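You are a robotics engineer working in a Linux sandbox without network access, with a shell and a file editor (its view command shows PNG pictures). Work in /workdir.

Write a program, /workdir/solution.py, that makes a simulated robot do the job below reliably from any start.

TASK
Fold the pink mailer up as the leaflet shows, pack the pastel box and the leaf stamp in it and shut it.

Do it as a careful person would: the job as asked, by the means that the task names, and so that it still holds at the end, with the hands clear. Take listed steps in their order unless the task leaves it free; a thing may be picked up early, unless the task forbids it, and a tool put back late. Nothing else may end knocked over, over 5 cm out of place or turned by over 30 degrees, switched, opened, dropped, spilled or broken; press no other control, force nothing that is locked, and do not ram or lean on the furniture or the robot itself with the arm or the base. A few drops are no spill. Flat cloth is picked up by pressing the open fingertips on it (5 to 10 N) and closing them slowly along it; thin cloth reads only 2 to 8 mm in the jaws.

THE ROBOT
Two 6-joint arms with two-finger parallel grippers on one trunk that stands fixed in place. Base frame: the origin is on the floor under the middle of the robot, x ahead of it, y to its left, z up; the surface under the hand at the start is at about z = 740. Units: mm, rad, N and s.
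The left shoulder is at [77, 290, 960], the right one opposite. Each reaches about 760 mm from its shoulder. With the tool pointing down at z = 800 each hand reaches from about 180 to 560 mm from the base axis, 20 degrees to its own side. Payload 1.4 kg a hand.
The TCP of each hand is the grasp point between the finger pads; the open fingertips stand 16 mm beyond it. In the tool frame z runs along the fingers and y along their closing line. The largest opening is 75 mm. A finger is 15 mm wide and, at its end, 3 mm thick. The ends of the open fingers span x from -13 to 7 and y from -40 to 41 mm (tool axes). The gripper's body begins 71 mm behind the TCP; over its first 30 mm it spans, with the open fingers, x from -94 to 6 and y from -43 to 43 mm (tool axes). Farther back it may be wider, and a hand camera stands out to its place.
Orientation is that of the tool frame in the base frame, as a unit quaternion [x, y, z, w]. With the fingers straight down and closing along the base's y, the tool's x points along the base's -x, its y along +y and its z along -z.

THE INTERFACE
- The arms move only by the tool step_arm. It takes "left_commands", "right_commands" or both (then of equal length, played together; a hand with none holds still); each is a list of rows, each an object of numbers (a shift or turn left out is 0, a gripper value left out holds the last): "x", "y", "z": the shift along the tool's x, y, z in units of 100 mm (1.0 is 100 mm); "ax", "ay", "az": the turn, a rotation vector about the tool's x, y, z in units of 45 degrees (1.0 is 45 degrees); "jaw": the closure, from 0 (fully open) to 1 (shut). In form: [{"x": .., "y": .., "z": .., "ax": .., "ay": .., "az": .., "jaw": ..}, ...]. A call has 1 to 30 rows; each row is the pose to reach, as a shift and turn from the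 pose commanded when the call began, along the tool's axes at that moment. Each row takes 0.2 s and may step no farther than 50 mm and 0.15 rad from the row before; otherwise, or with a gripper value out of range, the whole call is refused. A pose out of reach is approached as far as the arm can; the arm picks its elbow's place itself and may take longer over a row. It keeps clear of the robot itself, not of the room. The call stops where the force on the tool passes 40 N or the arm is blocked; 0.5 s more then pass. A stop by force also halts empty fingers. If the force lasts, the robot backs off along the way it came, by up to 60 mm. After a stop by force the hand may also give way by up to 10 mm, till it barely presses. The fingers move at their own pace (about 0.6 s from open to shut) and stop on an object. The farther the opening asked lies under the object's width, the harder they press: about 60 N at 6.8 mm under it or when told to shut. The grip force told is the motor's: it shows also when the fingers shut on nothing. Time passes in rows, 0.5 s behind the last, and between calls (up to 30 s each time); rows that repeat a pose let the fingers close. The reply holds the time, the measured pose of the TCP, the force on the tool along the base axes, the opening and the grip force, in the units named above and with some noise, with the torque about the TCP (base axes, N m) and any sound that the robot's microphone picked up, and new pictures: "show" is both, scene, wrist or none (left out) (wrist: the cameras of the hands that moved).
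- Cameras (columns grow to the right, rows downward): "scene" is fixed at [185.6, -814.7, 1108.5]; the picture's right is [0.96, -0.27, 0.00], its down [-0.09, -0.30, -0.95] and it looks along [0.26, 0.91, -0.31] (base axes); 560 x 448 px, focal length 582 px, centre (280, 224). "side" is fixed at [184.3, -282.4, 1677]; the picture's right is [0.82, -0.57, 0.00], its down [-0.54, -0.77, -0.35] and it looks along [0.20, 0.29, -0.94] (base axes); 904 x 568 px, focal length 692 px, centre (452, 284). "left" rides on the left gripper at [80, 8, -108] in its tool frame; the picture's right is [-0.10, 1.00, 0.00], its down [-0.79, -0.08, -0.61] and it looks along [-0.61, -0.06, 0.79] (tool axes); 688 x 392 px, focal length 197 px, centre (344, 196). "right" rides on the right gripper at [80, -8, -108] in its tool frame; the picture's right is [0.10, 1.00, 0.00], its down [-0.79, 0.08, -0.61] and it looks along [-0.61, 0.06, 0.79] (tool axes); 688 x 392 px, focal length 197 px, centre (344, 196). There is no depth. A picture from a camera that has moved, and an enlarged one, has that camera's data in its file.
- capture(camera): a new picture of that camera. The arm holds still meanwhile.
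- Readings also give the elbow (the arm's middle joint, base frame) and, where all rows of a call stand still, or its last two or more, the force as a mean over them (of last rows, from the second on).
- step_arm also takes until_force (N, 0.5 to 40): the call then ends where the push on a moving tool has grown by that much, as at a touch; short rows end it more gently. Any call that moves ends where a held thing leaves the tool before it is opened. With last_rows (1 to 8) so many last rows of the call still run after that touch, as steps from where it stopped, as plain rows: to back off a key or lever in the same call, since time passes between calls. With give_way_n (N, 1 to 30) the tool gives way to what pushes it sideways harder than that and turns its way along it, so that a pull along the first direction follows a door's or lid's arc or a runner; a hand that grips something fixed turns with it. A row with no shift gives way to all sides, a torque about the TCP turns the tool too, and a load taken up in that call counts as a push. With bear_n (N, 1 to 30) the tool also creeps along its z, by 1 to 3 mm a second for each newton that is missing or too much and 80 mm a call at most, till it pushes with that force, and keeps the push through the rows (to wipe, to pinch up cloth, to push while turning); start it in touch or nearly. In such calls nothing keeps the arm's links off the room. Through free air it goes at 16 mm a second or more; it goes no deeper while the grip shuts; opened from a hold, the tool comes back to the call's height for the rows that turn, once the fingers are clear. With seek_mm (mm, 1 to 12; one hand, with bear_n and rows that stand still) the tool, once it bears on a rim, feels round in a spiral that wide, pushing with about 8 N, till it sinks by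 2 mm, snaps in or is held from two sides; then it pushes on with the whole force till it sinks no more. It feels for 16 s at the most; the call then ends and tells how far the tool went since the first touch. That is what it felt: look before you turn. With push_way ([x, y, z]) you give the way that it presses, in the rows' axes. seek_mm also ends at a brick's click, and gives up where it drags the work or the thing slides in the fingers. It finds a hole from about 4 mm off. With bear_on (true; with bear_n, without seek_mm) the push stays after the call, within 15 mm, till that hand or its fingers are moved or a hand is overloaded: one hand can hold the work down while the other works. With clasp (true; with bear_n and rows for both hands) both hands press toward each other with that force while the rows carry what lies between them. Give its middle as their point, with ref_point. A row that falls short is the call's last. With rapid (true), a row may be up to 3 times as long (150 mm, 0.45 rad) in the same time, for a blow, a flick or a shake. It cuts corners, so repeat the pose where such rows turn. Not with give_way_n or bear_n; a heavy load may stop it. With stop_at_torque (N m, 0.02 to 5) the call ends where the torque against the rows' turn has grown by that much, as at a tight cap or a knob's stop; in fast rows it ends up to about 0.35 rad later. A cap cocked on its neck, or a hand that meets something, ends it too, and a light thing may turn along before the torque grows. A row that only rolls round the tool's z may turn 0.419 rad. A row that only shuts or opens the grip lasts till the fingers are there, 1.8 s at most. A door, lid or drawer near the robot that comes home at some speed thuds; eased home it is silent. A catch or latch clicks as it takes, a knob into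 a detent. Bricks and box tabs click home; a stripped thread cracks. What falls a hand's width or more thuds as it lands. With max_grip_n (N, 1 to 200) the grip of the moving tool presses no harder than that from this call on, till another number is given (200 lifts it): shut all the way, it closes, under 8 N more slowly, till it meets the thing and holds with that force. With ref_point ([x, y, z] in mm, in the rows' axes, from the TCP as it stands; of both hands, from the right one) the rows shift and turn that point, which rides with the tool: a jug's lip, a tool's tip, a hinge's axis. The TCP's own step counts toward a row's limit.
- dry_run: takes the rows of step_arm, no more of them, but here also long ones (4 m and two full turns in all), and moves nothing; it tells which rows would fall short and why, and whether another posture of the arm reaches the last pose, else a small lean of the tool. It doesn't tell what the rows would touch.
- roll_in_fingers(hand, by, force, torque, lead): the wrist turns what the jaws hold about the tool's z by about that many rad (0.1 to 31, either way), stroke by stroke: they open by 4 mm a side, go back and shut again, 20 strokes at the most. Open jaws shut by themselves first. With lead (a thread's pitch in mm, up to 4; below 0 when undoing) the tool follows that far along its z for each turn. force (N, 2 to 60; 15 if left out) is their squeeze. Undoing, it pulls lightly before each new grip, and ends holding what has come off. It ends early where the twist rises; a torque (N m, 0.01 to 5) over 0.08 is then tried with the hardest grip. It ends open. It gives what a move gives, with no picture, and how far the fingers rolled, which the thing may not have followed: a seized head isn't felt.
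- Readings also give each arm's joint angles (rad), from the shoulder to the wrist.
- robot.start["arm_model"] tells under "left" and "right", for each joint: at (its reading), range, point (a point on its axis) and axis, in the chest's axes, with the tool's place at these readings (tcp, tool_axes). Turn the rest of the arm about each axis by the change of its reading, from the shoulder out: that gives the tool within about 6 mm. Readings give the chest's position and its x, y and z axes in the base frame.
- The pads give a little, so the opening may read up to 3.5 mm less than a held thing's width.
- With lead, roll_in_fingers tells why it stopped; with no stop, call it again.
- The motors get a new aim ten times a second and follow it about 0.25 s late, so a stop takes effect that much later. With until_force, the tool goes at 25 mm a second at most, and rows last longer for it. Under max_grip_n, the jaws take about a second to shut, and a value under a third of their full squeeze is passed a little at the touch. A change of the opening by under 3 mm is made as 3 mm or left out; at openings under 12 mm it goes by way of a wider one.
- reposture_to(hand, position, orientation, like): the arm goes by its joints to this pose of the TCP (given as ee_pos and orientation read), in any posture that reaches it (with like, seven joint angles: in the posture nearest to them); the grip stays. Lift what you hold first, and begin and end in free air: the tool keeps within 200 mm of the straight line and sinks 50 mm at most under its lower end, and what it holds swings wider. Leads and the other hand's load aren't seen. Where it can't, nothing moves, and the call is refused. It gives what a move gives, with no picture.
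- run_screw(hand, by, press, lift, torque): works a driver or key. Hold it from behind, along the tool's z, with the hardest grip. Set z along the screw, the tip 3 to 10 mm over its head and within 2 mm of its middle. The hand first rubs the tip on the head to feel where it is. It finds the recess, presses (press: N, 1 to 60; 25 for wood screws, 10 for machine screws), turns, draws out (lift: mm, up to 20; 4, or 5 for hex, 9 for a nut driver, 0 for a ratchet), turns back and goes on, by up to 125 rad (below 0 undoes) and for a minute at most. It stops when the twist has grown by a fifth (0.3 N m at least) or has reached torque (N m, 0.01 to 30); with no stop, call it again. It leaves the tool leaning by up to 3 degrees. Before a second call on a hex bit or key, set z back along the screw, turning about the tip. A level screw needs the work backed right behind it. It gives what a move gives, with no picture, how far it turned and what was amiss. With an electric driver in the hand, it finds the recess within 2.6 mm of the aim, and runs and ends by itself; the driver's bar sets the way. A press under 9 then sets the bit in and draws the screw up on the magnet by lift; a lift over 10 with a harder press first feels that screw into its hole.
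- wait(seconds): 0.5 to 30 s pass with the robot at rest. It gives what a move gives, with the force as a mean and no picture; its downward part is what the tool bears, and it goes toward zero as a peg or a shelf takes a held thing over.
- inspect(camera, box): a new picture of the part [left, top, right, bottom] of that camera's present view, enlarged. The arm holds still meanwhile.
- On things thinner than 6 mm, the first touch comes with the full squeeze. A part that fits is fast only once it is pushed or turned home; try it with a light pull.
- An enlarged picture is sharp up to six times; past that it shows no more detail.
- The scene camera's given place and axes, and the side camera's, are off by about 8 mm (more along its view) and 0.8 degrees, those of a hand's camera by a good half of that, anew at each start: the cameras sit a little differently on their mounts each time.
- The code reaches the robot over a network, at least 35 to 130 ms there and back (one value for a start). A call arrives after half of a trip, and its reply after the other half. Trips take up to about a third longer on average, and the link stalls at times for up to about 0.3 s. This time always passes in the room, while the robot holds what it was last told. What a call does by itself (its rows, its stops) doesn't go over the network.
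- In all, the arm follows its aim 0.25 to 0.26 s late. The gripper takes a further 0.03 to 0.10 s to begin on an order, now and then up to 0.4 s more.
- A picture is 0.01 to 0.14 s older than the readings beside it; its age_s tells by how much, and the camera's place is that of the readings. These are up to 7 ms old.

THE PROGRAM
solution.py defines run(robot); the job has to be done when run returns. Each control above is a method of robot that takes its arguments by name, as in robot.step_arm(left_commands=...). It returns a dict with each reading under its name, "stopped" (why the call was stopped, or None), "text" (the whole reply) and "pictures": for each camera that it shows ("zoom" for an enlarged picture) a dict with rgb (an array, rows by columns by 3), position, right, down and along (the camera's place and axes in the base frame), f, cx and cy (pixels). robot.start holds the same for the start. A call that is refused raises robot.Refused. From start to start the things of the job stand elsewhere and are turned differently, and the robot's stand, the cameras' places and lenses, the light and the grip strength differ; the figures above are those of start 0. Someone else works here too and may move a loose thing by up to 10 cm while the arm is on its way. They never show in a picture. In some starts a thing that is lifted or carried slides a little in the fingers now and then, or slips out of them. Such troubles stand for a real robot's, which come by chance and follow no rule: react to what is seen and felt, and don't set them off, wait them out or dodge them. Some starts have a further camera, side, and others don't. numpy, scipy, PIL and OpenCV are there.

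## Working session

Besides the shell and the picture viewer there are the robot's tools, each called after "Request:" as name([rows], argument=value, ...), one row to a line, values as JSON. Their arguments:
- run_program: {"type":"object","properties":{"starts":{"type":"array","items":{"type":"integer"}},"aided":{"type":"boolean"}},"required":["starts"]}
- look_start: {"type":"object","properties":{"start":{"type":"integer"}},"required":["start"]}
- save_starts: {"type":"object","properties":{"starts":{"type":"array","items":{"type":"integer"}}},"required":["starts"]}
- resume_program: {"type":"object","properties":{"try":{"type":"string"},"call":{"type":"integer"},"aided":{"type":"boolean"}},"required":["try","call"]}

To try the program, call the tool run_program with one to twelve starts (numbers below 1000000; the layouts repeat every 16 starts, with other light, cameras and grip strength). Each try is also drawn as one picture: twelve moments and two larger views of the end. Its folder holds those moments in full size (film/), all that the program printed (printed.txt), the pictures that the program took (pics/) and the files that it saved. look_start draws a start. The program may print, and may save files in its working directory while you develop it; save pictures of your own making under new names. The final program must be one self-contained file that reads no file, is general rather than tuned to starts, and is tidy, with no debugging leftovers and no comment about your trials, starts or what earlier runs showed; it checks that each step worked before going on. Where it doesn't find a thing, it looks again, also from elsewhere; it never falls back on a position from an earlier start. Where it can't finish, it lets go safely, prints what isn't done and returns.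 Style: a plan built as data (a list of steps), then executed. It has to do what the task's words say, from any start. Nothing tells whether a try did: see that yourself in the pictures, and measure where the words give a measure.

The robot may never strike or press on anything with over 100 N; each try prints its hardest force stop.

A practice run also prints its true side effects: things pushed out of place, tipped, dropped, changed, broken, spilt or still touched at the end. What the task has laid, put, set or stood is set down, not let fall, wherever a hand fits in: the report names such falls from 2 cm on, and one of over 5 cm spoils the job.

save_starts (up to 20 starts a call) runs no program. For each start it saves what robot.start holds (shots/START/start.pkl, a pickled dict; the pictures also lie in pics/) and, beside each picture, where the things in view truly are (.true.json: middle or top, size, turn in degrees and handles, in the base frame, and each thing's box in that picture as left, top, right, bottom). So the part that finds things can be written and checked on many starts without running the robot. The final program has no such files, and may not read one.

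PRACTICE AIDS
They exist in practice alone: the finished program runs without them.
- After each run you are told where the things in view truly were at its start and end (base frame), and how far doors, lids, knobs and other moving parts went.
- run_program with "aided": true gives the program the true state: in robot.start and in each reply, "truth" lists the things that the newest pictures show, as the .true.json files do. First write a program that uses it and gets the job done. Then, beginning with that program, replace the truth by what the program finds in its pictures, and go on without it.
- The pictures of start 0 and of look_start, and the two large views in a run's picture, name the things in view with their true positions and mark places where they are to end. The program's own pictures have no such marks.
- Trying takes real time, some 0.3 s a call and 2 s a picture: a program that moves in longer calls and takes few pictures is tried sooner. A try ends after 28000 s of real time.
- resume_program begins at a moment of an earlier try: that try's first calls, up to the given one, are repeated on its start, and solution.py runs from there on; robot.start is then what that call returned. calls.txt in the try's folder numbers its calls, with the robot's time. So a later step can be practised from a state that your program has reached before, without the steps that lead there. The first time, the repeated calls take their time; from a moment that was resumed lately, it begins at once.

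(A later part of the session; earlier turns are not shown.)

```bash
cd /workdir; cat dev/f_things.py dev/h_job.py dev/i_carry.py
```

```text
# ----------------------------------------------------------------------------------------------
# The things to pack, and the free part of the table
# ----------------------------------------------------------------------------------------------
SIZES = {"pastel box": (96, 52, 18), "leaf stamp": (62, 44, 18)}


def rectangle(length, width):
    return np.array([(-1, -1), (-1, 1), (1, 1), (1, -1)]) * (length / 2, width / 2)


class Thing:
    """A block with its middle at (x, y), its length turned by `turn` and its foot at height z."""

    def __init__(self, name, pose, z=TABLE):
        self.name, self.pose, self.z = name, np.array(pose, float), z
        self.length, self.width, self.height = SIZES[name]
        self.outline = rectangle(self.length, self.width)
        self.foot, self.axes = vec(*pose[:2], z), rz(pose[2] * DEG)

    def slabs(self):
        return [(self.foot, self.axes, self.outline, self.height)]

    def edges(self):
        points, ways = along_edges(self.outline, 3.0)
        X = [np.c_[points, np.full(len(points), z)] for z in (0, self.height)]
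        X += [np.c_[self.outline, np.full(4, z)] for z in np.arange(3, self.height - 2, 3)]
        way = [np.c_[ways, np.zeros(len(ways))]] * 2 + [np.tile(UP, (4, 1))] * (len(X) - 2)
        return self.foot + np.concatenate(X) @ self.axes.T, np.concatenate(way) @ self.axes.T


def colours_of(name, picture):
    """Masks of the colours of a thing's top: all of them, and the one that marks it out."""
    a, b = picture.ab[..., 0], picture.ab[..., 1]
    bright = picture.light > 0.7 * np.median(picture.light[picture.ground]) if picture.ground.any() else a > 9
    if name == "leaf stamp":
        tan = (a > 0.04) & (a < 0.5) & (b > -0.56) & (b < -0.24) & (picture.light > 40)
        return tan, (a < -0.15) & (b < -0.1) & ~picture.green | tan
    blue = (b > 0.22) & (picture.light > 30)
    return ~picture.ground & (bright | blue), blue


def find_thing(name, pictures, z=TABLE, near=None, reach=0.0):
    """A thing standing at height z, anywhere or within `reach` of a point; None if it isn't seen."""
    length, width, height = SIZES[name]
    corner, size, step = (MAP_CORNER, MAP_SIZE, MAP_STEP) if near is None else (
        near[:2] - reach - 80, (int(reach + 80),) * 2, 2.0)
    found = []
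    for picture in pictures:
        own, mark = colours_of(name, picture)
        own, mark, ground = (picture.from_above(m, corner, size, step, z + height) for m in (own, mark, picture.ground))
        window = (round(44 / step),) * 2
        votes = own * (cv2.blur(mark, (2 * window[0],) * 2) > 0.02) - ground
        hollow = cv2.dilate((cv2.blur(mark, window) > 0.05).astype(np.uint8), np.ones(window))
        score, cell, turn = best_match(np.where(hollow > 0, votes, np.minimum(votes, 0)), step,
                                       rectangle(length, width), np.arange(0, 180, 10), 16)
        thing = Thing(name, vec(*(corner + step * np.array(cell)), turn), z)
        inside = picture.cover(thing) > 0
        if score > 0.55 and inside.any() and colours_of(name, picture)[0][inside].mean() > 0.4:
            found.append((score, thing))
    for _, thing in sorted(found, key=lambda match: -match[0]):
        pose, agree = fit_outline(pictures, lambda x: Thing(name, x, z), thing.pose, (20, 20, 20), card=False)
        if agree > 35:
            return Thing(name, pose, z)
    return None


def footprint(shapes, margin=0.0):
    """The cells of the table's map under outlines, each given with its pose (x, y, turn)."""
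    cells = np.zeros(MAP_SIZE, np.uint8)
    for outline, pose in shapes:
        corners = (outline @ rz(pose[2] * DEG)[:2, :2].T + pose[:2] - MAP_CORNER) / MAP_STEP
        cv2.fillPoly(cells, [np.int32(np.round(corners[:, ::-1]))], 1)
    return cv2.distanceTransform(1 - cells, cv2.DIST_L2, 3) * MAP_STEP <= margin


def free_table(pictures, shapes):
    """The cells that are seen as green top, or lie under the given outlines."""
    green = np.any([p.from_above(cv2.erode(p.green.astype(np.uint8), np.ones((3, 3))),
                                 MAP_CORNER, MAP_SIZE, MAP_STEP, TABLE) > 0.9 for p in pictures], 0)
    green = cv2.morphologyEx(green.astype(np.uint8), cv2.MORPH_OPEN, np.ones((3, 3)))
    labels = cv2.connectedComponents(green | footprint(shapes, 14))[1]
    top = labels == np.bincount(labels[green > 0]).argmax()
    hull = np.zeros(MAP_SIZE, np.uint8)
    cv2.fillConvexPoly(hull, cv2.convexHull(cv2.findNonZero(green * top)), 1)
    return (cv2.morphologyEx(top.astype(np.uint8), cv2.MORPH_CLOSE, np.ones((7, 7))) & hull) > 0


# ----------------------------------------------------------------------------------------------
# The job's state, and looking
# ----------------------------------------------------------------------------------------------
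class Job:
    """The robot, and what it has seen and heard of its work so far."""

    def __init__(self, robot):
        self.rig = Rig(robot)
        self.arms = self.rig.arms
        self.casts = {name: colour_cast(data["rgb"]) for name, data in robot.start["pictures"].items()}
        self.calibrations = 0
        self.scene = None       # the scene camera's true place and axes
        self.box = None
        self.table = None       # map of the free table top
        self.things = {}
        self.reached = set()    # what is known to be done without being visible at every look
        self.way_back = {}      # by hand: how to put down what it carries

    def go(self, name, *aims, **options):
        return self.rig.move({name: list(aims)}, **options)

    def picture(self, camera):
        """A new picture, with the camera's calibrated pose."""
        picture = Picture(self.rig.call("capture", camera=camera)["pictures"][camera], self.casts[camera], camera)
        if camera in self.arms:
            arm, (place, axes) = self.arms[camera], LENS[camera]
            arm.q = inverse(arm.side, picture.p - picture.R @ axes.T @ place, picture.R @ axes.T)
            picture.joints = arm.q, arm.way.copy()
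            picture.p, picture.R = arm.lens_at(*picture.joints, arm.errors)
        elif self.scene:
            picture.p, picture.R = self.scene
        return picture

    def let_go(self, name):
        """End a hand's push and its squeeze."""
        arm = self.arms[name]
        if arm.aim.shut:
            self.go(name, Aim(push=ZERO, finger=0), Aim(gap=min(arm.width + 22, 75), shut=False),
                    hold=2, speed=10, max_grip_n=200)
        elif arm.aim.push.any():
            self.go(name, Aim(push=ZERO, finger=0), speed=10)

    def park(self, *names, shift=ZERO):
        """Draw the hands out along their fingers and bring them to where they see the mailer.
        One that holds it down goes last."""
        x, y = np.clip(self.box.pose[:2], (340, -60), (460, 60)) if self.box else (380, 0)
        for name in sorted(names or SIDE, key=lambda n: np.linalg.norm(self.arms[n].aim.push)):
            s, arm = SIDE[name], self.arms[name]
            place, R = vec(x - 25, y + s * 200, TABLE + 130) + shift * (1, s, 1), attitude(0, 8, -s * 25)
            if np.linalg.norm(arm.aim.p - place) < 20 and np.allclose(arm.aim.R, R, atol=0.05):
                continue
            self.let_go(name)
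            p, back = arm.aim.middle(), -arm.aim.R[:, 2]
            clear = p + back * np.clip((TABLE + 100 - p[2]) / max(back[2], 0.3), 0, 140)
            self.go(name, Aim(clear, finger=0), Aim(place + (clear - place) * (0, 0, 0.5)), Aim(place, R, 0.0))

    def recover(self):
        """After a step was cut short: take up the arms where they are and put down what they carry."""
        for name in SIDE:
            self.rig.anchor(name)
        while self.way_back:
            name, path = self.way_back.popitem()
            self.go(name, *path, speed=15)

    def look(self, expected=None, choices=()):
        """Find how the mailer stands and is folded now, if need be from other places."""
        for reach, shift in ((25, ZERO), (120, ZERO), (120, vec(-30, 40, 70)), (160, vec(20, -30, 130))):
            self.park(shift=shift)
            pictures = [self.picture(camera) for camera in (*SIDE, *["scene"] * bool(self.scene))]
            box = fit_mailer(pictures, self.box.folded(expected or {}), choices, reach)
            if box:
                self.box = box
                return
        raise Trouble("the mailer is not to be made out")


# ----------------------------------------------------------------------------------------------
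# Calibration
# ----------------------------------------------------------------------------------------------
# Looks at the flat blank for the left hand (mirrored for the right one):
# fingertips ahead of, beside and above the blank's middle; roll, tilt ahead, tilt inwards.
SURVEY = [(60, 90, 150, 0, 0, 0), (20, 30, 110, -45, 20, 10), (-10, -10, 130, -90, 5, 25),
          (-20, 60, 70, -100, -10, 5), (30, 20, 120, -125, 15, 10), (90, 30, 80, -20, 25, 30),
          (100, 90, 140, 35, 15, 10), (60, 130, 70, 10, -10, 20), (0, 70, 190, -60, 0, 30)]


def stand_aside(job, *names):
    job.rig.move({n: Aim(vec(300, SIDE[n] * 330, 980), attitude(-SIDE[n] * 30, 15), 0.0, ZERO, 0, False)
                  for n in names}, speed=40)


def survey(job, name, pose):
    """A hand's pictures of the blank from many sides. Learns the joints' friction on the way."""
    arm, s, pictures, lags = job.arms[name], SIDE[name], [], []
    for ahead, beside, above, roll, forth, inwards in SURVEY:
        R = attitude(s * roll, forth, -s * inwards)
        p = vec(max(pose[0] + ahead, 300), s * max(s * pose[1] + beside, -90), TABLE + above)
        while arm.room(p, R) < 0.08:
            p += 0.1 * (vec(330, s * 170, p[2]) - p)
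            R = R @ rot(0.05 * rotvec(R.T @ attitude(-s * 40, 10, -s * 10)))
        job.go(name, Aim(p, R), speed=40)
        pictures.append(job.picture(name))
        lags.append((arm.way.copy(), arm.lag()))
    arm.learn_friction(*map(np.array, zip(*lags)))
    stand_aside(job, name)
    return pictures


def touch_blank(job, name, box):
    """Where the hand's camera sees its fingertips, and a picture taken as they rest on the card."""
    arm, s = job.arms[name], SIDE[name]
    R = attitude(-s * 45, 8, -s * 8)
    spot = max((box.at(u, s * v, 0) for u in (-25, 0, 25, 80) for v in (0, 40, 110)),
               key=lambda p: min(arm.room(p, R), 0.3, (p[0] - 220) / 200) - 0.001 * np.linalg.norm(p - box.origin))
    job.go(name, Aim(spot + 90 * UP, R), Aim(spot + 25 * UP))
    data = job.rig.call("inspect", camera=name, box=[290, 150, 400, 215])["pictures"]["zoom"]
    ray = fingertip_ray(Picture(data, job.casts[name], name), name)
    job.go(name, Aim(spot - 9 * UP), speed=6)
    picture = job.picture(name)
    job.go(name, Aim(spot + 90 * UP))
    stand_aside(job, name)
    return ray, picture


def calibrate(job):
    """Learn where the hands and the cameras truly are, from the known outline of the flat blank."""
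    job.scene = job.box = job.table = None
    for name in SIDE:
        job.rig.anchor(name)
    stand_aside(job, *SIDE)
    pose, share = find_blank([job.picture(camera) for camera in (*SIDE, "scene")])
    if share < 0.2:
        raise Trouble("no flat mailer is in sight")

    def views_of(pictures):
        seen = [(p, camera_on_blank(p, pose)) for p in pictures]
        return [(p.camera, *p.joints, *view) for p, view in seen if view]

    pictures = [p for name in SIDE for p in survey(job, name, pose)]
    views = views_of(pictures)
    if min(sum(view[0] == name for view in views) for name in SIDE) < 5:
        raise Trouble("too few clear views of the flat mailer")
    pose = fit_arms(job.arms, pose, views, {}, [])[0]
    touched = {name: touch_blank(job, name, Mailer(pose)) for name in SIDE}
    pose, misfit = fit_arms(job.arms, pose, views + views_of([p for _, p in touched.values()]),
                            {name: ray for name, (ray, _) in touched.items() if ray is not None},
                            [(name, *p.joints) for name, (_, p) in touched.items()])
    scene = camera_on_blank(job.picture("scene"), pose)
    job.box = Mailer(pose)
    job.look()
    if np.percentile(misfit, 85) > 2.5 or np.abs(job.box.pose - pose).max() > 4:
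        raise Trouble("the views of the flat mailer disagree")
    origin, axes = placed(pose)
    job.scene = scene and (origin + axes @ scene[0], axes @ scene[1])
    for p in pictures:
        p.p, p.R = job.arms[p.camera].lens_at(*p.joints, job.arms[p.camera].errors)
    job.things = {name: find_thing(name, pictures[::2]) for name in SIZES}
    job.table = free_table(pictures, [(OUTLINE, pose)] + [(t.outline, t.pose) for t in job.things.values() if t])
    job.calibrations += 1


# ----------------------------------------------------------------------------------------------
# Making room, and packing
# ----------------------------------------------------------------------------------------------
STRIPS_ROOM = rectangle(110, 610)       # the hands come down to the table here to lift the side strips


def workplaces(job):
    """Where the mailer should stand now and later: square before the robot, on the table, and clear
    of what stands behind it. The less of it lies flat, the less room it needs."""
    x, y = (MAP_CORNER[k] + MAP_STEP * np.arange(MAP_SIZE[k]) for k in (0, 1))
    free = x[job.table[:, np.abs(y) < 90].mean(1) > 0.9]
    near, far = free.min(), free[np.argmax(np.r_[np.diff(free) > 3 * MAP_STEP, True])]
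    stages = [(365, 126, 282), (360, 60, 282), (388, 60, 215)]
    stage = 2 if job.box.folds["back"] > 70 else 1 if job.box.folds["front"] > 45 else 0
    return [vec(max(min(best, far - behind), near + before), 0, 0) for best, before, behind in stages[stage:]]


def room_needed(job):
    """The cells that the mailer and the hands that fold it will pass over."""
    stops = [job.box.pose] + workplaces(job) * (job.box.folds["back"] < 70)
    poses = stops[:1] + [a + t * (b - a) for a, b in zip(stops, stops[1:]) for t in np.linspace(0, 1, 8)]
    return footprint([(OUTLINE, pose) for pose in poses] + [(STRIPS_ROOM, stops[-1])], 10)


def grip_axes(turn, tilt):
    """Tool axes that close across a thing's width, with the flared side tilted up."""
    return attitude(turn) @ ry(-tilt * DEG)


def grip_point(thing):
    return thing.foot + (thing.height - 9) * UP


def best_grip(job, thing, goal):
    """The hand, and its axes at the thing and at its goal, that leave the joints the most room."""
    def ease(name, a, b, tilt):
        arm = job.arms[name]
        room = min(arm.room(grip_point(t) + rise * UP, grip_axes(turn, tilt))
                   for t, turn in ((thing, a), (goal, b)) for rise in (0, 80))
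        return min(room, 0.3) - 0.003 * abs(tilt - 10) - 0.0003 * abs(a - b) + 0.0005 * SIDE[name] * thing.pose[1]

    def turns(name, t):
        return [a for a in (t.pose[2] % 180 + k * 180 for k in (-1, 0)) if -150 < a * SIDE[name] < 75]
    name, a, b, tilt = max(((name, a, b, tilt) for name in SIDE for a in turns(name, thing)
                            for b in turns(name, goal) for tilt in (2, 10, 18, 26)), key=lambda grip: ease(*grip))
    return name, grip_axes(a, tilt), grip_axes(b, tilt)


def search_for(job, what):
    """Look for a thing all over the table."""
    for shift in (vec(-10, 90, 110), vec(-10, -60, 130), vec(60, 170, 70)):
        job.park(shift=shift)
        thing = find_thing(what, [job.picture(camera) for camera in (*SIDE, *["scene"] * bool(job.scene))])
        if thing:
            job.park()
            return thing
    raise Trouble(f"the {what} is not in sight")


def hover_over(job, what, goal_for):
    """Bring a hand over a thing and see just where it lies. Gives the thing, its goal and the grip."""
    for _ in range(4):
        last = job.things[what] or search_for(job, what)
        name, R, _ = best_grip(job, last, goal_for(last))
        job.go(name, Aim(grip_point(last) + 110 * UP, R, 75), Aim(grip_point(last) + 60 * UP))
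        thing = job.things[what] = find_thing(what, [job.picture(name)], near=last.foot, reach=110)
        if thing and np.linalg.norm(thing.foot - last.foot) < 20:
            goal = goal_for(thing)
            grip = best_grip(job, thing, goal)
            if grip[0] == name and np.linalg.norm(rotvec(R.T @ grip[1])) < 0.6:
                return thing, goal, grip
        job.park(name)
    raise Trouble(f"the {what} is not to be made out")


def carry(job, thing, goal, grip, via=()):
    """Take a thing up, carry it low through the given points for its foot, and set it down."""
    name, R_from, R_to = grip
    arm, start, end = job.arms[name], grip_point(thing), grip_point(goal)
    job.go(name, Aim(start + 25 * UP, R_from))
    job.rig.settle(name)
    job.go(name, Aim(start), speed=8)
    if job.rig.miss(name)[2] > 5:
        raise Trouble(f"a finger came down on the {thing.name}")
    job.go(name, Aim(gap=thing.width, shut=True), hold=6, max_grip_n=18)
    path = [Aim(start + 10 * UP, R_from)] + [Aim(p + start - thing.foot, R_to) for p in via] + [Aim(end + 10 * UP, R_to)]
    for k, aim in enumerate(path):
        if abs(arm.width - thing.width) > 6:
            job.way_back.clear()
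            raise Trouble(f"the {thing.name} is not in the fingers")
        job.way_back[name] = path[:k][::-1] + [Aim(start, R_from)]
        job.go(name, aim, speed=15)
    job.rig.settle(name)
    job.go(name, Aim(end, push=-2 * UP), speed=4, hold=1)
    job.way_back.clear()
    job.go(name, Aim(gap=thing.width + 7, shut=False), Aim(), Aim(push=ZERO), Aim(end + 30 * UP),
           speed=10, max_grip_n=200)
    job.things[thing.name] = goal


def parking_place(job, thing):
    """The nearest free and handy place outside the room that the folding needs."""
    others = [(t.outline, t.pose) for t in job.things.values() if t and t.name != thing.name]
    taken = room_needed(job) | footprint(others, 20) | ~job.table
    places = []
    for turn, size in ((0, (thing.length + 24, 95)), (90, (95, thing.length + 24))):
        blocked = cv2.dilate(np.uint8(taken), np.ones(np.int32(np.divide(size, MAP_STEP)) // 2 * 2 + 1))
        for p in (MAP_CORNER + MAP_STEP * np.argwhere(blocked == 0)):
            stretch = np.linalg.norm(np.abs(p) - (60, 300))
            if p[0] > 270 and p[1] * thing.pose[1] > 0 and stretch < 520:
                places.append((np.linalg.norm(p - thing.pose[:2]) + 4 * max(stretch - 440, 0) + 0.2 * turn, *p, turn))
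    if not places:
        raise Trouble(f"there is no place for the {thing.name} to wait")
    return Thing(thing.name, min(places)[1:])


def in_the_way(job, thing):
    return (room_needed(job) & footprint([(thing.outline, thing.pose)])).any()


def make_room(job):
    """See where the things to be packed lie, and move those that are in the way of the folding."""
    def goal_for(thing):
        return parking_place(job, thing) if in_the_way(job, thing) else thing
    for what in SIZES:
        for _ in range(3):
            thing, goal, grip = hover_over(job, what, goal_for)
            if goal is thing:
                break
            carry(job, thing, goal, grip)
        job.park()


def has_room(job):
    return all(thing and not in_the_way(job, thing) for thing in job.things.values())


def pack(job, what):
    """Set a thing down in the middle of the mailer, on what is in there already."""
    b = job.box
    z = TABLE + CARD + sum(SIZES[name][2] for name in SIZES if name in job.reached)
    thing, goal, grip = hover_over(job, what, lambda _: Thing(what, b.pose + (0, 0, 90), z))
    name, s = grip[0], SIDE[grip[0]]
    carry(job, thing, goal, grip, [b.at(-5, s * 175, 10), b.at(-5, s * 170, 76), b.at(-2, 0, 76)])
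    job.go(name, Aim(b.at(0, 0, 90)), Aim(b.at(-12, s * 20, 110), gap=75), speed=20)
    job.things[what] = find_thing(what, [job.picture(name)], z, b.origin, 25)
    if job.things[what]:
        job.reached.add(what)
```

```bash
cd /workdir; cat dev/j_fold.py
```

```text
# ----------------------------------------------------------------------------------------------
# Holding and moving the mailer
# ----------------------------------------------------------------------------------------------
FRONT, BACK, TUCK = -51.6, 51.6, 212.2      # the creases, along u on the flat blank
INNER, STRIP_END, RIM_HEIGHT = 156.1, 215.7, 66.5


def hold_strip(job, name):
    """Press the mailer down by its flat side strip."""
    b, s = job.box, SIDE[name]
    job.go(name, Aim(b.at(-5, s * 160, 80), b.turned(s * 90, 0, -s * 22), 68), Aim(b.at(-5, s * 141, 20)),
           Aim(b.at(-5, s * 141, 6)), Aim(push=-22 * UP), speed=25)


def hold_floor(job, name):
    """Press the mailer down from inside."""
    b, s = job.box, SIDE[name]
    job.go(name, Aim(b.at(-25, s * 190, 120), b.turned(-s * 90, 15, -s * 27), 24), Aim(b.at(-20, s * 48, 100)),
           Aim(b.at(-5, s * 33, 20)), Aim(b.at(-3, s * 33, 8)), Aim(push=-16 * UP), speed=25)


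def hold_rim(job, name):
    """Press the mailer down by the top of a finished side wall."""
    b, s = job.box, SIDE[name]
    top = b.at(12, s * 85.5, RIM_HEIGHT)
    job.go(name, Aim(top + b.way(0, s * 50, 35), b.turned(0, 8, -s * 45), 0), Aim(top + 7 * UP),
           Aim(top, push=-4 * UP), Aim(push=-18 * UP), speed=20)


def grip_front(job, name, beside=44, height=42, tilt=42, push=0):
    """Take the front wall by its faces; the outer finger stands it up if it leans outwards."""
    b, s = job.box, SIDE[name]
    R, p = b.turned(-s * 90, 0, -s * tilt), b.at(FRONT, s * beside, height)
    lean = max(61 * math.cos(b.folds["front"] * DEG), 0)
    wide = p - b.way(lean / 2, 0, 0)
    over = wide - R[:, 2] * (80 - height) / -R[2, 2]
    job.go(name, Aim(over + b.way(-10, s * 60, 25), R, 26 + lean), Aim(over), Aim(wide), speed=25)
    job.go(name, Aim(p, gap=26), Aim(gap=CARD, shut=True), Aim(), Aim(), Aim(push=-push * UP),
           speed=8, hold=2, max_grip_n=40)
    if not 1 < job.arms[name].width < 7:
        raise Trouble("the front wall is not in the fingers")
    return job.arms[name].aim


def stands_right(job, within=(14, 25, 7)):
    return (np.abs(job.box.pose - workplaces(job)[0]) < within).all()


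def slide_blank(job):
    """Slide the flat blank to its workplace under a fingertip of each hand."""
    start, goal = job.box.pose, workplaces(job)[0]
    boxes = [Mailer(start + t * (goal - start)) for t in np.linspace(0, 1, 6)]
    tracks = {}
    for name, s in SIDE.items():
        R = attitude(-s * 80, 0, -s * 20)

        def ease(spot):
            points = [b.at(spot[0], s * spot[1], CARD) for b in boxes]
            return min(min(job.arms[name].room(p, R), 0.2, (p[0] - 205) / 200) for p in points) - 2e-4 * abs(spot[0])
        u, v = max([(0, 119), (30, 119), (-30, 119), (0, 185), (82, 108), (-82, 108), (160, 100)], key=ease)
        tracks[name] = [b.at(u, s * v, CARD + tip_depth(R)) for b in boxes]
        job.go(name, Aim(tracks[name][0] + 90 * UP, R, 0), Aim(tracks[name][0] + 8 * UP))
    job.rig.move({n: [Aim(track[0]), Aim(push=-5 * UP)] for n, track in tracks.items()}, speed=5)
    job.rig.move({n: [Aim(p, push=2 * unit(p - q) - 5 * UP) for q, p in zip(track, track[1:])]
                  for n, track in tracks.items()}, speed=8, hold=2)
    job.rig.move({n: [Aim(push=ZERO), Aim(track[-1] + 30 * UP)] for n, track in tracks.items()}, speed=10)
    job.box = boxes[-1]


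def drag_mailer(job):
    """Draw the mailer to its workplace by the front wall."""
    b = job.box
    held = grip_front(job, "left", height=42 if b.folds["left front ear"] > 30 else 25)
    boxes = [Mailer(b.pose + t * (workplaces(job)[0] - b.pose), b.folds) for t in (0.33, 0.67, 1)]
    job.go("left", *[Aim(m.at(*b.local(held.p)), m.axes @ b.axes.T @ held.R) for m in boxes], speed=10, hold=2)
    job.box = boxes[-1]


# ----------------------------------------------------------------------------------------------
# Folding. Card springs back, so each crease is folded well beyond its angle and held there.
# ----------------------------------------------------------------------------------------------
def pushing(box, panel, u, v, under, R, force):
    """Shut fingertips `under` mm off a panel's outer face, pushing it the way it folds."""
    return Aim(box.at(u, v, -under, panel), R, 0.0, box.way(0, 0, force, panel), 0)


def swung(aim, point, axis, angle, share=1.0):
    """An aim swung round an axis through a point; the tool turns by a share of that angle."""
    return Aim(point + rot(axis * angle * DEG) @ (aim.p - point), rot(axis * share * angle * DEG) @ aim.R)


def raise_front(job):
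    """One finger pins the floor behind the crease, the other takes the wall's edge, and the hand
    leans over. Each round leaves the wall higher, till the jaws close on its faces."""
    b, arm = job.box, job.arms["left"]
    pin = b.at(FRONT + 8, 40, CARD)

    def leaning(angle):
        return b.axes @ ry(angle * DEG) @ attitude(-90, 0, -0.6 * max(angle, 0))
    job.go("left", Aim(pin + 90 * UP, leaning(0), 75, finger=1), Aim(pin + 6 * UP))
    for _ in range(5):
        job.rig.settle("left")
        job.go("left", Aim(pin, leaning(-3)), Aim(push=-11 * UP), speed=5)
        job.go("left", Aim(gap=69, shut=True), hold=6, max_grip_n=7)
        job.go("left", Aim(push=-17 * UP), Aim(pin, leaning(20), arm.width), speed=5, max_grip_n=11)
        upright = arm.width < 12
        job.go("left", Aim(pin, leaning(35 if upright else 42), arm.width), speed=5, max_grip_n=40 if upright else 11)
        job.rig.wait(4)
        job.go("left", Aim(gap=75, shut=False), Aim(push=ZERO), Aim(pin + b.way(2, 0, 5), leaning(0)),
               speed=8, max_grip_n=200)
        if upright:
            break


def raise_back(job):
    """Pin the back wall down and swing the floor up by the front wall, which creases the back one."""
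    b, axis = job.box, job.box.way(0, 1, 0)
    held = grip_front(job, "left", beside=50, height=8, tilt=35)
    job.go("right", Aim(b.at(85, -70, 70), b.turned(90, -5, 36), 0), Aim(b.at(76, -50, 11), b.turned(90, -17, 36)),
           Aim(b.at(74, -50, 6), push=-16 * UP), speed=25)

    def lifted(*angles):
        return [swung(held, b.at(BACK, 0, CARD / 2), axis, a, 0.12) for a in angles]
    job.go("left", *lifted(15, 30, 45, 60, 75, 90, 105), speed=10)
    job.rig.wait(7)
    job.go("left", *lifted(90, 75, 62), speed=10)
    job.go("right", Aim(push=ZERO), Aim(b.at(100, -110, 70), b.turned(70, 0, 45)),
           Aim(b.at(90, -220, 120), b.turned(0, 8, 55)))
    job.go("left", *lifted(45, 30, 15, 0), Aim(push=-8 * UP), speed=10)
    job.go("left", *[swung(held, b.at(FRONT, 0, CARD / 2), axis, a) for a in (20, 35, 44)], speed=6, hold=12)
    job.go("left", swung(held, b.at(FRONT, 0, CARD / 2), axis, -20), speed=8)


def set_back(job):
    """Reach under the lid, and push the back wall over as far as its ears let it go."""
    b = job.box
    table = table_of((45, 70, 85, 100, 112, 122, 145), (155, 155, 150, 115, 70, 46, 44), (22, 12, 7, 6, 6, 5, 3),
                     (8, 0, -5, -5, 0, 0, 0), (66, 62, 58, 52, 46, 42, 30), (0.5, 1, 1.2, 1.6, 2.5, 4, 4))

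    def at(angle, share=1.0, out=0):
        along, under, ahead, tilt, force = table(angle)
        return pushing(b.folded({"back": angle}), "back", BACK + along, -45 - out, under,
                       b.turned(0, ahead, tilt), force * share)

    def low(angle, force, out=0):
        return pushing(b.folded({"back": angle}), "back", BACK + 46, -45 - out, 6, b.turned(0, -5, 45), force)
    first = min(b.folds["back"], 45)
    hold_strip(job, "left")
    job.go("right", at(first, 0, 150), at(first, 0), speed=20)
    job.go("right", *[at(angle) for angle in (58, 70, 85, 100, 112, 122, 132)], speed=10)
    job.go("right", Aim(at(145).p, at(145).R, push=b.way(-4, 0, -13)), speed=4)
    job.rig.wait(9)
    job.go("right", at(135), at(122, 0.6), low(100, 1), low(85, 0), low(68, 0), low(68, 0, 130), speed=14)


def set_front(job):
    """Push the front wall over as far as its ears let it go."""
    b = job.box
    table = table_of((40, 90, 120, 145), (6, 3, 3, 3), (12, 10, 16, 20), (0, 3, 4, 4))

    def at(angle, share=1.0):
        under, ahead, force = table(angle)
        return pushing(b.folded({"front": angle}), "front", FRONT - 44, -50, under,
                       b.turned(90, ahead, 18), force * share)
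    first = at(min(b.folds["front"] - 15, 40), 0)
    hold_strip(job, "left")
    job.go("right", Aim(first.p + b.way(-10, -30, 80), first.R), first, speed=25)
    job.go("right", *[at(angle) for angle in (60, 75, 90, 110, 130)], speed=8)
    job.go("right", Aim(at(145).p, at(145).R, push=b.way(6, 0, -17)), speed=4)
    job.rig.wait(9)
    job.go("right", at(135), at(120, 0.6), at(100, 0.2), at(85, 0), at(65, 0), speed=14)


def fold_ears(job, name):
    """Sweep the two ears of one side round, nearly flat against their walls."""
    b, s = job.box, SIDE[name]
    angles = (-25, 15, 55, 90, 125, 155)
    tables = {"back": table_of(angles, (0, 0, 15, 45, 65, 78), (-15, -12, 12, 20, 20, 25), (42, 42, 46, 40, 32, 24)),
              "front": table_of(angles, (60, 60, 60, 60, 70, 78), (28, 26, 18, 10, 0, -8), (15, 20, 30, 33, 28, 22))}
    hold_strip(job, OTHER[name])
    for wall, u in (("back", BACK + 13), ("front", FRONT - 13)):
        ear = f"{name} {wall} ear"

        def at(angle, force=1.3):
            roll, ahead, tilt = tables[wall](angle)
            return pushing(b.folded({ear: angle}), ear, u, s * 123, 5, b.turned(s * roll, ahead, -s * tilt), force)
        if b.folds[ear] < 75:
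            first, last = at(min(b.folds[ear], 0) - 20, 0), at(75, 0)
            job.go(name, Aim(first.p + b.way(0, s * 60, 70), first.R, 0), Aim(first.p + b.way(0, s * 35, 5)), first)
            job.go(name, *[at(angle) for angle in (-10, 15, 35, 55, 75, 90, 110, 125, 140, 155)], speed=8, hold=12)
            job.go(name, at(125, 0), at(100, 0), last, Aim(last.p + b.way(0, s * 70, 60)), speed=14)


def square_walls(job):
    """Push the front and back walls upright again, so that the ears lie low enough to be covered."""
    b = job.box

    def front(angle, force):
        return pushing(b.folded({"front": angle}), "front", FRONT - 45, 65, 4, b.turned(70, 8, -25), force)

    def back(angle, force, out=0):
        return pushing(b.folded({"back": angle}), "back", BACK + 50, 55 + out, 6, b.turned(0, -5, -45), force)
    hold_strip(job, "right")
    job.go("left", Aim(back(60, 0, 120).p + 40 * UP, back(60, 0).R), back(60, 0, 70), back(60, 0), speed=20)
    job.go("left", back(78, 1), back(94, 4), speed=6, hold=10)
    job.go("left", back(80, 0), back(62, 0), back(62, 0, 80), Aim(b.at(0, 190, 100)), speed=20)
    first = front(50, 0)
    job.go("left", Aim(first.p + b.way(0, 90, 50), first.R), Aim(first.p + b.way(0, 40, 0)), first, speed=20)
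    job.go("left", front(75, 1), front(94, 4), speed=6, hold=10)
    job.go("left", front(80, 0), first, Aim(first.p + b.way(0, 110, 50)), speed=20)


def lift_strip(job, name):
    """Raise a flat side strip by the friction of one pad on its edge, so that it stays off the table."""
    b, s, wall = job.box, SIDE[name], name + " inner wall"
    R = b.turned(0, 6, -s * 12)

    def edge(angle, out=0, force=4):
        m = b.folded({name + " outer wall": angle, name + " wall top": 0, wall: 0})
        return Aim(m.at(-24, s * (STRIP_END + out), 1, wall), push=m.way(0, -s * force, min(angle / 5, 1), wall))
    p = edge(0, 10).p
    job.go(name, Aim(p + 80 * UP, R, 60, finger=s), Aim(p + 10 * UP))
    job.go(name, Aim(p - UP, push=-4 * UP), speed=5)
    job.go(name, Aim(edge(0).p - UP, push=edge(0).push - 3 * UP), speed=3, hold=2)
    job.go(name, *[edge(angle) for angle in (5, 15, 28, 42)], speed=5, hold=12)
    job.go(name, edge(25, 0, 1), edge(15, 20, 0), speed=10)


def roll_strip(job, name):
    """One hand stands the outer wall up and bends the strip inwards; then the other hand rolls the
    inner wall down."""
    b, s, far, wall = job.box, SIDE[name], OTHER[name], name + " inner wall"
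    top_of = table_of((0, 30, 60, 90, 120, 160, 180), (0, 15, 42, 65, 78, 79, 75))

    def at(outer, rolled, along, tilt, force=1.0, under=2.5, u=-16):
        top, = top_of(rolled)
        m = b.folded({name + " outer wall": outer, name + " wall top": top, wall: rolled - top})
        return pushing(m, wall, u, s * (INNER + along), under, b.turned(0, 20 if tilt > 0 else 24, -s * tilt), force)
    first = at(0, 0, 85, 52, 0, -8)
    job.go(name, Aim(first.p + 20 * UP, first.R, 0, ZERO, 0), first, at(0, 0, 48, 52, 0, -8), speed=10)
    job.go(name, at(25, 10, 45, 52), at(50, 15, 42, 50), at(75, 15, 36, 45), at(89, 25, 30, 45, 1.5),
           at(89, 58, 25, 42, 2.5), at(90, 88, 22, 40, 4), speed=8)
    first = at(90, 88, 50, -36, 0, 3, -14)
    job.go(far, Aim(push=ZERO), Aim(b.at(-18, -s * 42, 60)), Aim(b.at(-22, -s * 40, 100), first.R, 0),
           Aim(first.p + 15 * UP))
    job.go(far, first, at(90, 105, 49, -36, 2, u=-14), speed=5)
    top = b.at(-14, s * 82, RIM_HEIGHT)
    job.go(name, Aim(job.arms[name].aim.p + 8 * UP, push=ZERO), Aim(top + 8 * UP, b.turned(0, 20, -s * 48)),
           Aim(top, push=-6 * UP), speed=5)
    job.go(far, *[at(90, rolled, 48, -36, 2.4, u=-8) for rolled in (125, 145, 160)], speed=6)


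def seat_wall(job, name):
    """The far hand stands one finger on the floor and opens, which pushes the inner wall home,
    while the near hand presses the wall's top so that the tab drops into its slot."""
    b, s, far = job.box, SIDE[name], OTHER[name]
    top, foot = b.at(-32, s * 76, RIM_HEIGHT), b.at(-6, s * 50, 5.5)
    job.go(far, Aim(foot + 4 * UP, gap=14, push=b.way(0, s, -1), finger=-s), Aim(foot, push=b.way(0, s, -6)),
           Aim(push=-20 * UP), speed=4, hold=1)
    job.go(name, Aim(job.arms[name].aim.p + 8 * UP, push=ZERO), Aim(top + 7 * UP, b.turned(0, 11, -s * 58)), speed=8)
    job.go(far, *[Aim(foot, gap=gap) for gap in (18, 23, 28, 33, 38, 42)], speed=3, hold=2)
    job.go(name, Aim(top, push=-4 * UP), Aim(push=-26 * UP), speed=3, hold=1)
    job.go(far, Aim(gap=job.arms[far].width - 8), speed=3, hold=5, max_grip_n=3)
    job.go(far, Aim(foot, gap=12), Aim(push=ZERO), Aim(gap=0, finger=0), Aim(b.at(-14, 0, 50)),
           Aim(b.at(-18, -s * 40, 100)), speed=15, max_grip_n=200)
    job.go(name, Aim(push=ZERO), Aim(top + b.way(0, s * 20, 25)), speed=10)


def press_wall(job, name):
    """Press the top of a side wall down till its tab clicks."""
    b, s = job.box, SIDE[name]
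    top = b.at(-12, s * 82, RIM_HEIGHT)
    job.go(name, Aim(top + b.way(0, s * 30, 40), b.turned(0, 22, -s * 25), 0, ZERO, 0), Aim(top + 7 * UP), speed=20)
    job.go(name, Aim(top, push=-4 * UP), Aim(push=-26 * UP), speed=3, hold=3)
    job.go(name, Aim(push=ZERO), Aim(top + b.way(0, s * 20, 25)), speed=10)


def fold_side(job, name):
    clicks, outer = job.rig.clicks, job.box.folds[name + " outer wall"]
    try:
        if outer < 78:
            hold_floor(job, OTHER[name])
            if outer < 11:
                lift_strip(job, name)
            roll_strip(job, name)
            seat_wall(job, name)
        else:
            press_wall(job, name)
    finally:
        if job.rig.clicks > clicks:
            job.reached.add(name + " tab")


def fold_wing(job, name):
    """Sweep a wing round, nearly flat against the lid, which gives way a little meanwhile."""
    b, s, wing = job.box, SIDE[name], name + " wing"
    table = table_of((-25, 15, 55, 90, 125, 170), (0, 6, 8, 4, -1, -4), (117, 117, 118, 117, 116, 115),
                     (8, 6, 4, 4, 4, 4), (28, 28, 28, 30, 40, 58), (18, 20, 22, 25, 34, 42), (66, 63, 60, 56, 48, 36))

    def at(angle, force=2.3):
        give, v, under, roll, ahead, tilt = table(angle)
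        m = b.folded({wing: angle, "lid": b.folds["lid"] + give * min(force, 1)})
        return pushing(m, wing, 152, s * v, under, b.turned(s * roll, ahead, -s * tilt), force)
    grip_front(job, OTHER[name], push=8)
    first, last = at(-25, 0), at(75, 0)
    job.go(name, Aim(first.p + b.way(0, s * 70, 30), first.R, 0), first)
    job.go(name, *[at(angle) for angle in (-5, 15, 35, 55, 75, 90, 110, 125, 140, 155, 168)], speed=8, hold=14)
    job.go(name, at(140, 0), at(120, 0), at(100, 0), last, Aim(last.p + b.way(0, s * 70, 30)), speed=14)


def fold_tuck(job):
    """Take the tuck flap by its faces and curl it over, swinging the lid back to make room."""
    b, slant = job.box, 40 * DEG

    def at(lid, tuck, along=24):
        m = b.folded({"lid": lid, "tuck": tuck})
        z, y = m.way(-math.cos(slant), math.sin(slant), 0, "tuck"), m.way(0, 0, 1, "tuck")
        return Aim(m.at(TUCK + along, -10, CARD / 2, "tuck"), np.c_[np.cross(y, z), y, z])
    grip_front(job, "left", push=8)
    now = b.folds["lid"], b.folds["tuck"]
    job.go("right", Aim(b.at(20, -170, 240), at(*now).R, 44), at(*now, 75), at(*now))
    job.go("right", Aim(gap=CARD, shut=True), hold=4, max_grip_n=40)
    if not 1 < job.arms["right"].width < 7:
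        raise Trouble("the tuck flap is not in the fingers")
    curl = [(-13, 17), (-25, 35), (-35, 52), (-45, 70), (-53, 87), (-60, 105), (-63, 122), (-65, 140)]
    job.go("right", *[at(lid, tuck) for lid, tuck in curl if tuck > now[1]], speed=10)
    job.rig.wait(4)
    job.go("right", at(-58, 118), at(-45, 95), at(-30, 80), at(-15, 75), speed=12)
    job.go("right", Aim(gap=36, shut=False), Aim(), at(-15, 75, 85), Aim(b.at(-40, -160, 200), b.turned(-20, 15, 30)),
           speed=25, max_grip_n=200)


def shut_lid(job):
    """One finger brings the lid down; the other bends the tuck flap in behind the front wall."""
    b, v = job.box, 35

    def axes(angle):
        return b.axes @ ry(-angle * DEG) @ attitude(90, 0, 12)

    def behind(lid, angle, back, force=1.6, gap=75):
        m, under = b.folded({"lid": lid}), 0.5 + max(0, back * math.sin((angle - lid) * DEG))
        return Aim(m.at(TUCK - back, v, -under, "lid"), axes(angle), gap, m.way(0, 0, force, "lid"), -1)

    def pinch(lid, tuck, back, down):
        m = b.folded({"lid": lid, "tuck": tuck})
        p = m.at(TUCK - back, v, -0.5, "lid")
        span = (p - m.at(TUCK + down, v, -0.5, "tuck")) @ b.axes
        push = m.way(0, 0, 2.3, "lid") + m.way(0, 0, np.clip((tuck - b.folds["tuck"]) / 3, 0, 4), "tuck")
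        return Aim(p, axes(math.degrees(math.atan2(span[2], span[0]))), np.linalg.norm(span), push, -1)
    hold_rim(job, "left")
    first = behind(b.folds["lid"] - 5, 8, 22, 0)
    job.go("right", Aim(b.at(20, -120, 230), first.R, 75, finger=-1), Aim(first.p + 70 * UP), first, speed=25)
    job.go("right", *[behind(lid, 8, 22) for lid in np.linspace(b.folds["lid"], 15, 4)[1:]], speed=8)
    job.go("right", behind(30, 4, 20), behind(47, -2, 18), pinch(47, b.folds["tuck"] - 4, 20, 34), speed=6, hold=2)
    job.go("right", pinch(47, 95, 22, 31), pinch(47, 110, 23, 30), pinch(47, 122, 24, 30), speed=4, hold=1)
    job.go("right", pinch(58, 118, 24, 30), pinch(66, 112, 24, 29), pinch(72, 107, 24, 28), speed=4, hold=1)
    job.go("right", behind(73, 25, 24, 3, 50), behind(82, 15, 24, 4, 55), behind(90, 8, 24, 6, 55), speed=4, hold=3)
    job.go("right", Aim(push=ZERO), Aim(b.at(-26, v, 110)), Aim(b.at(-40, -150, 130)), speed=20)
```

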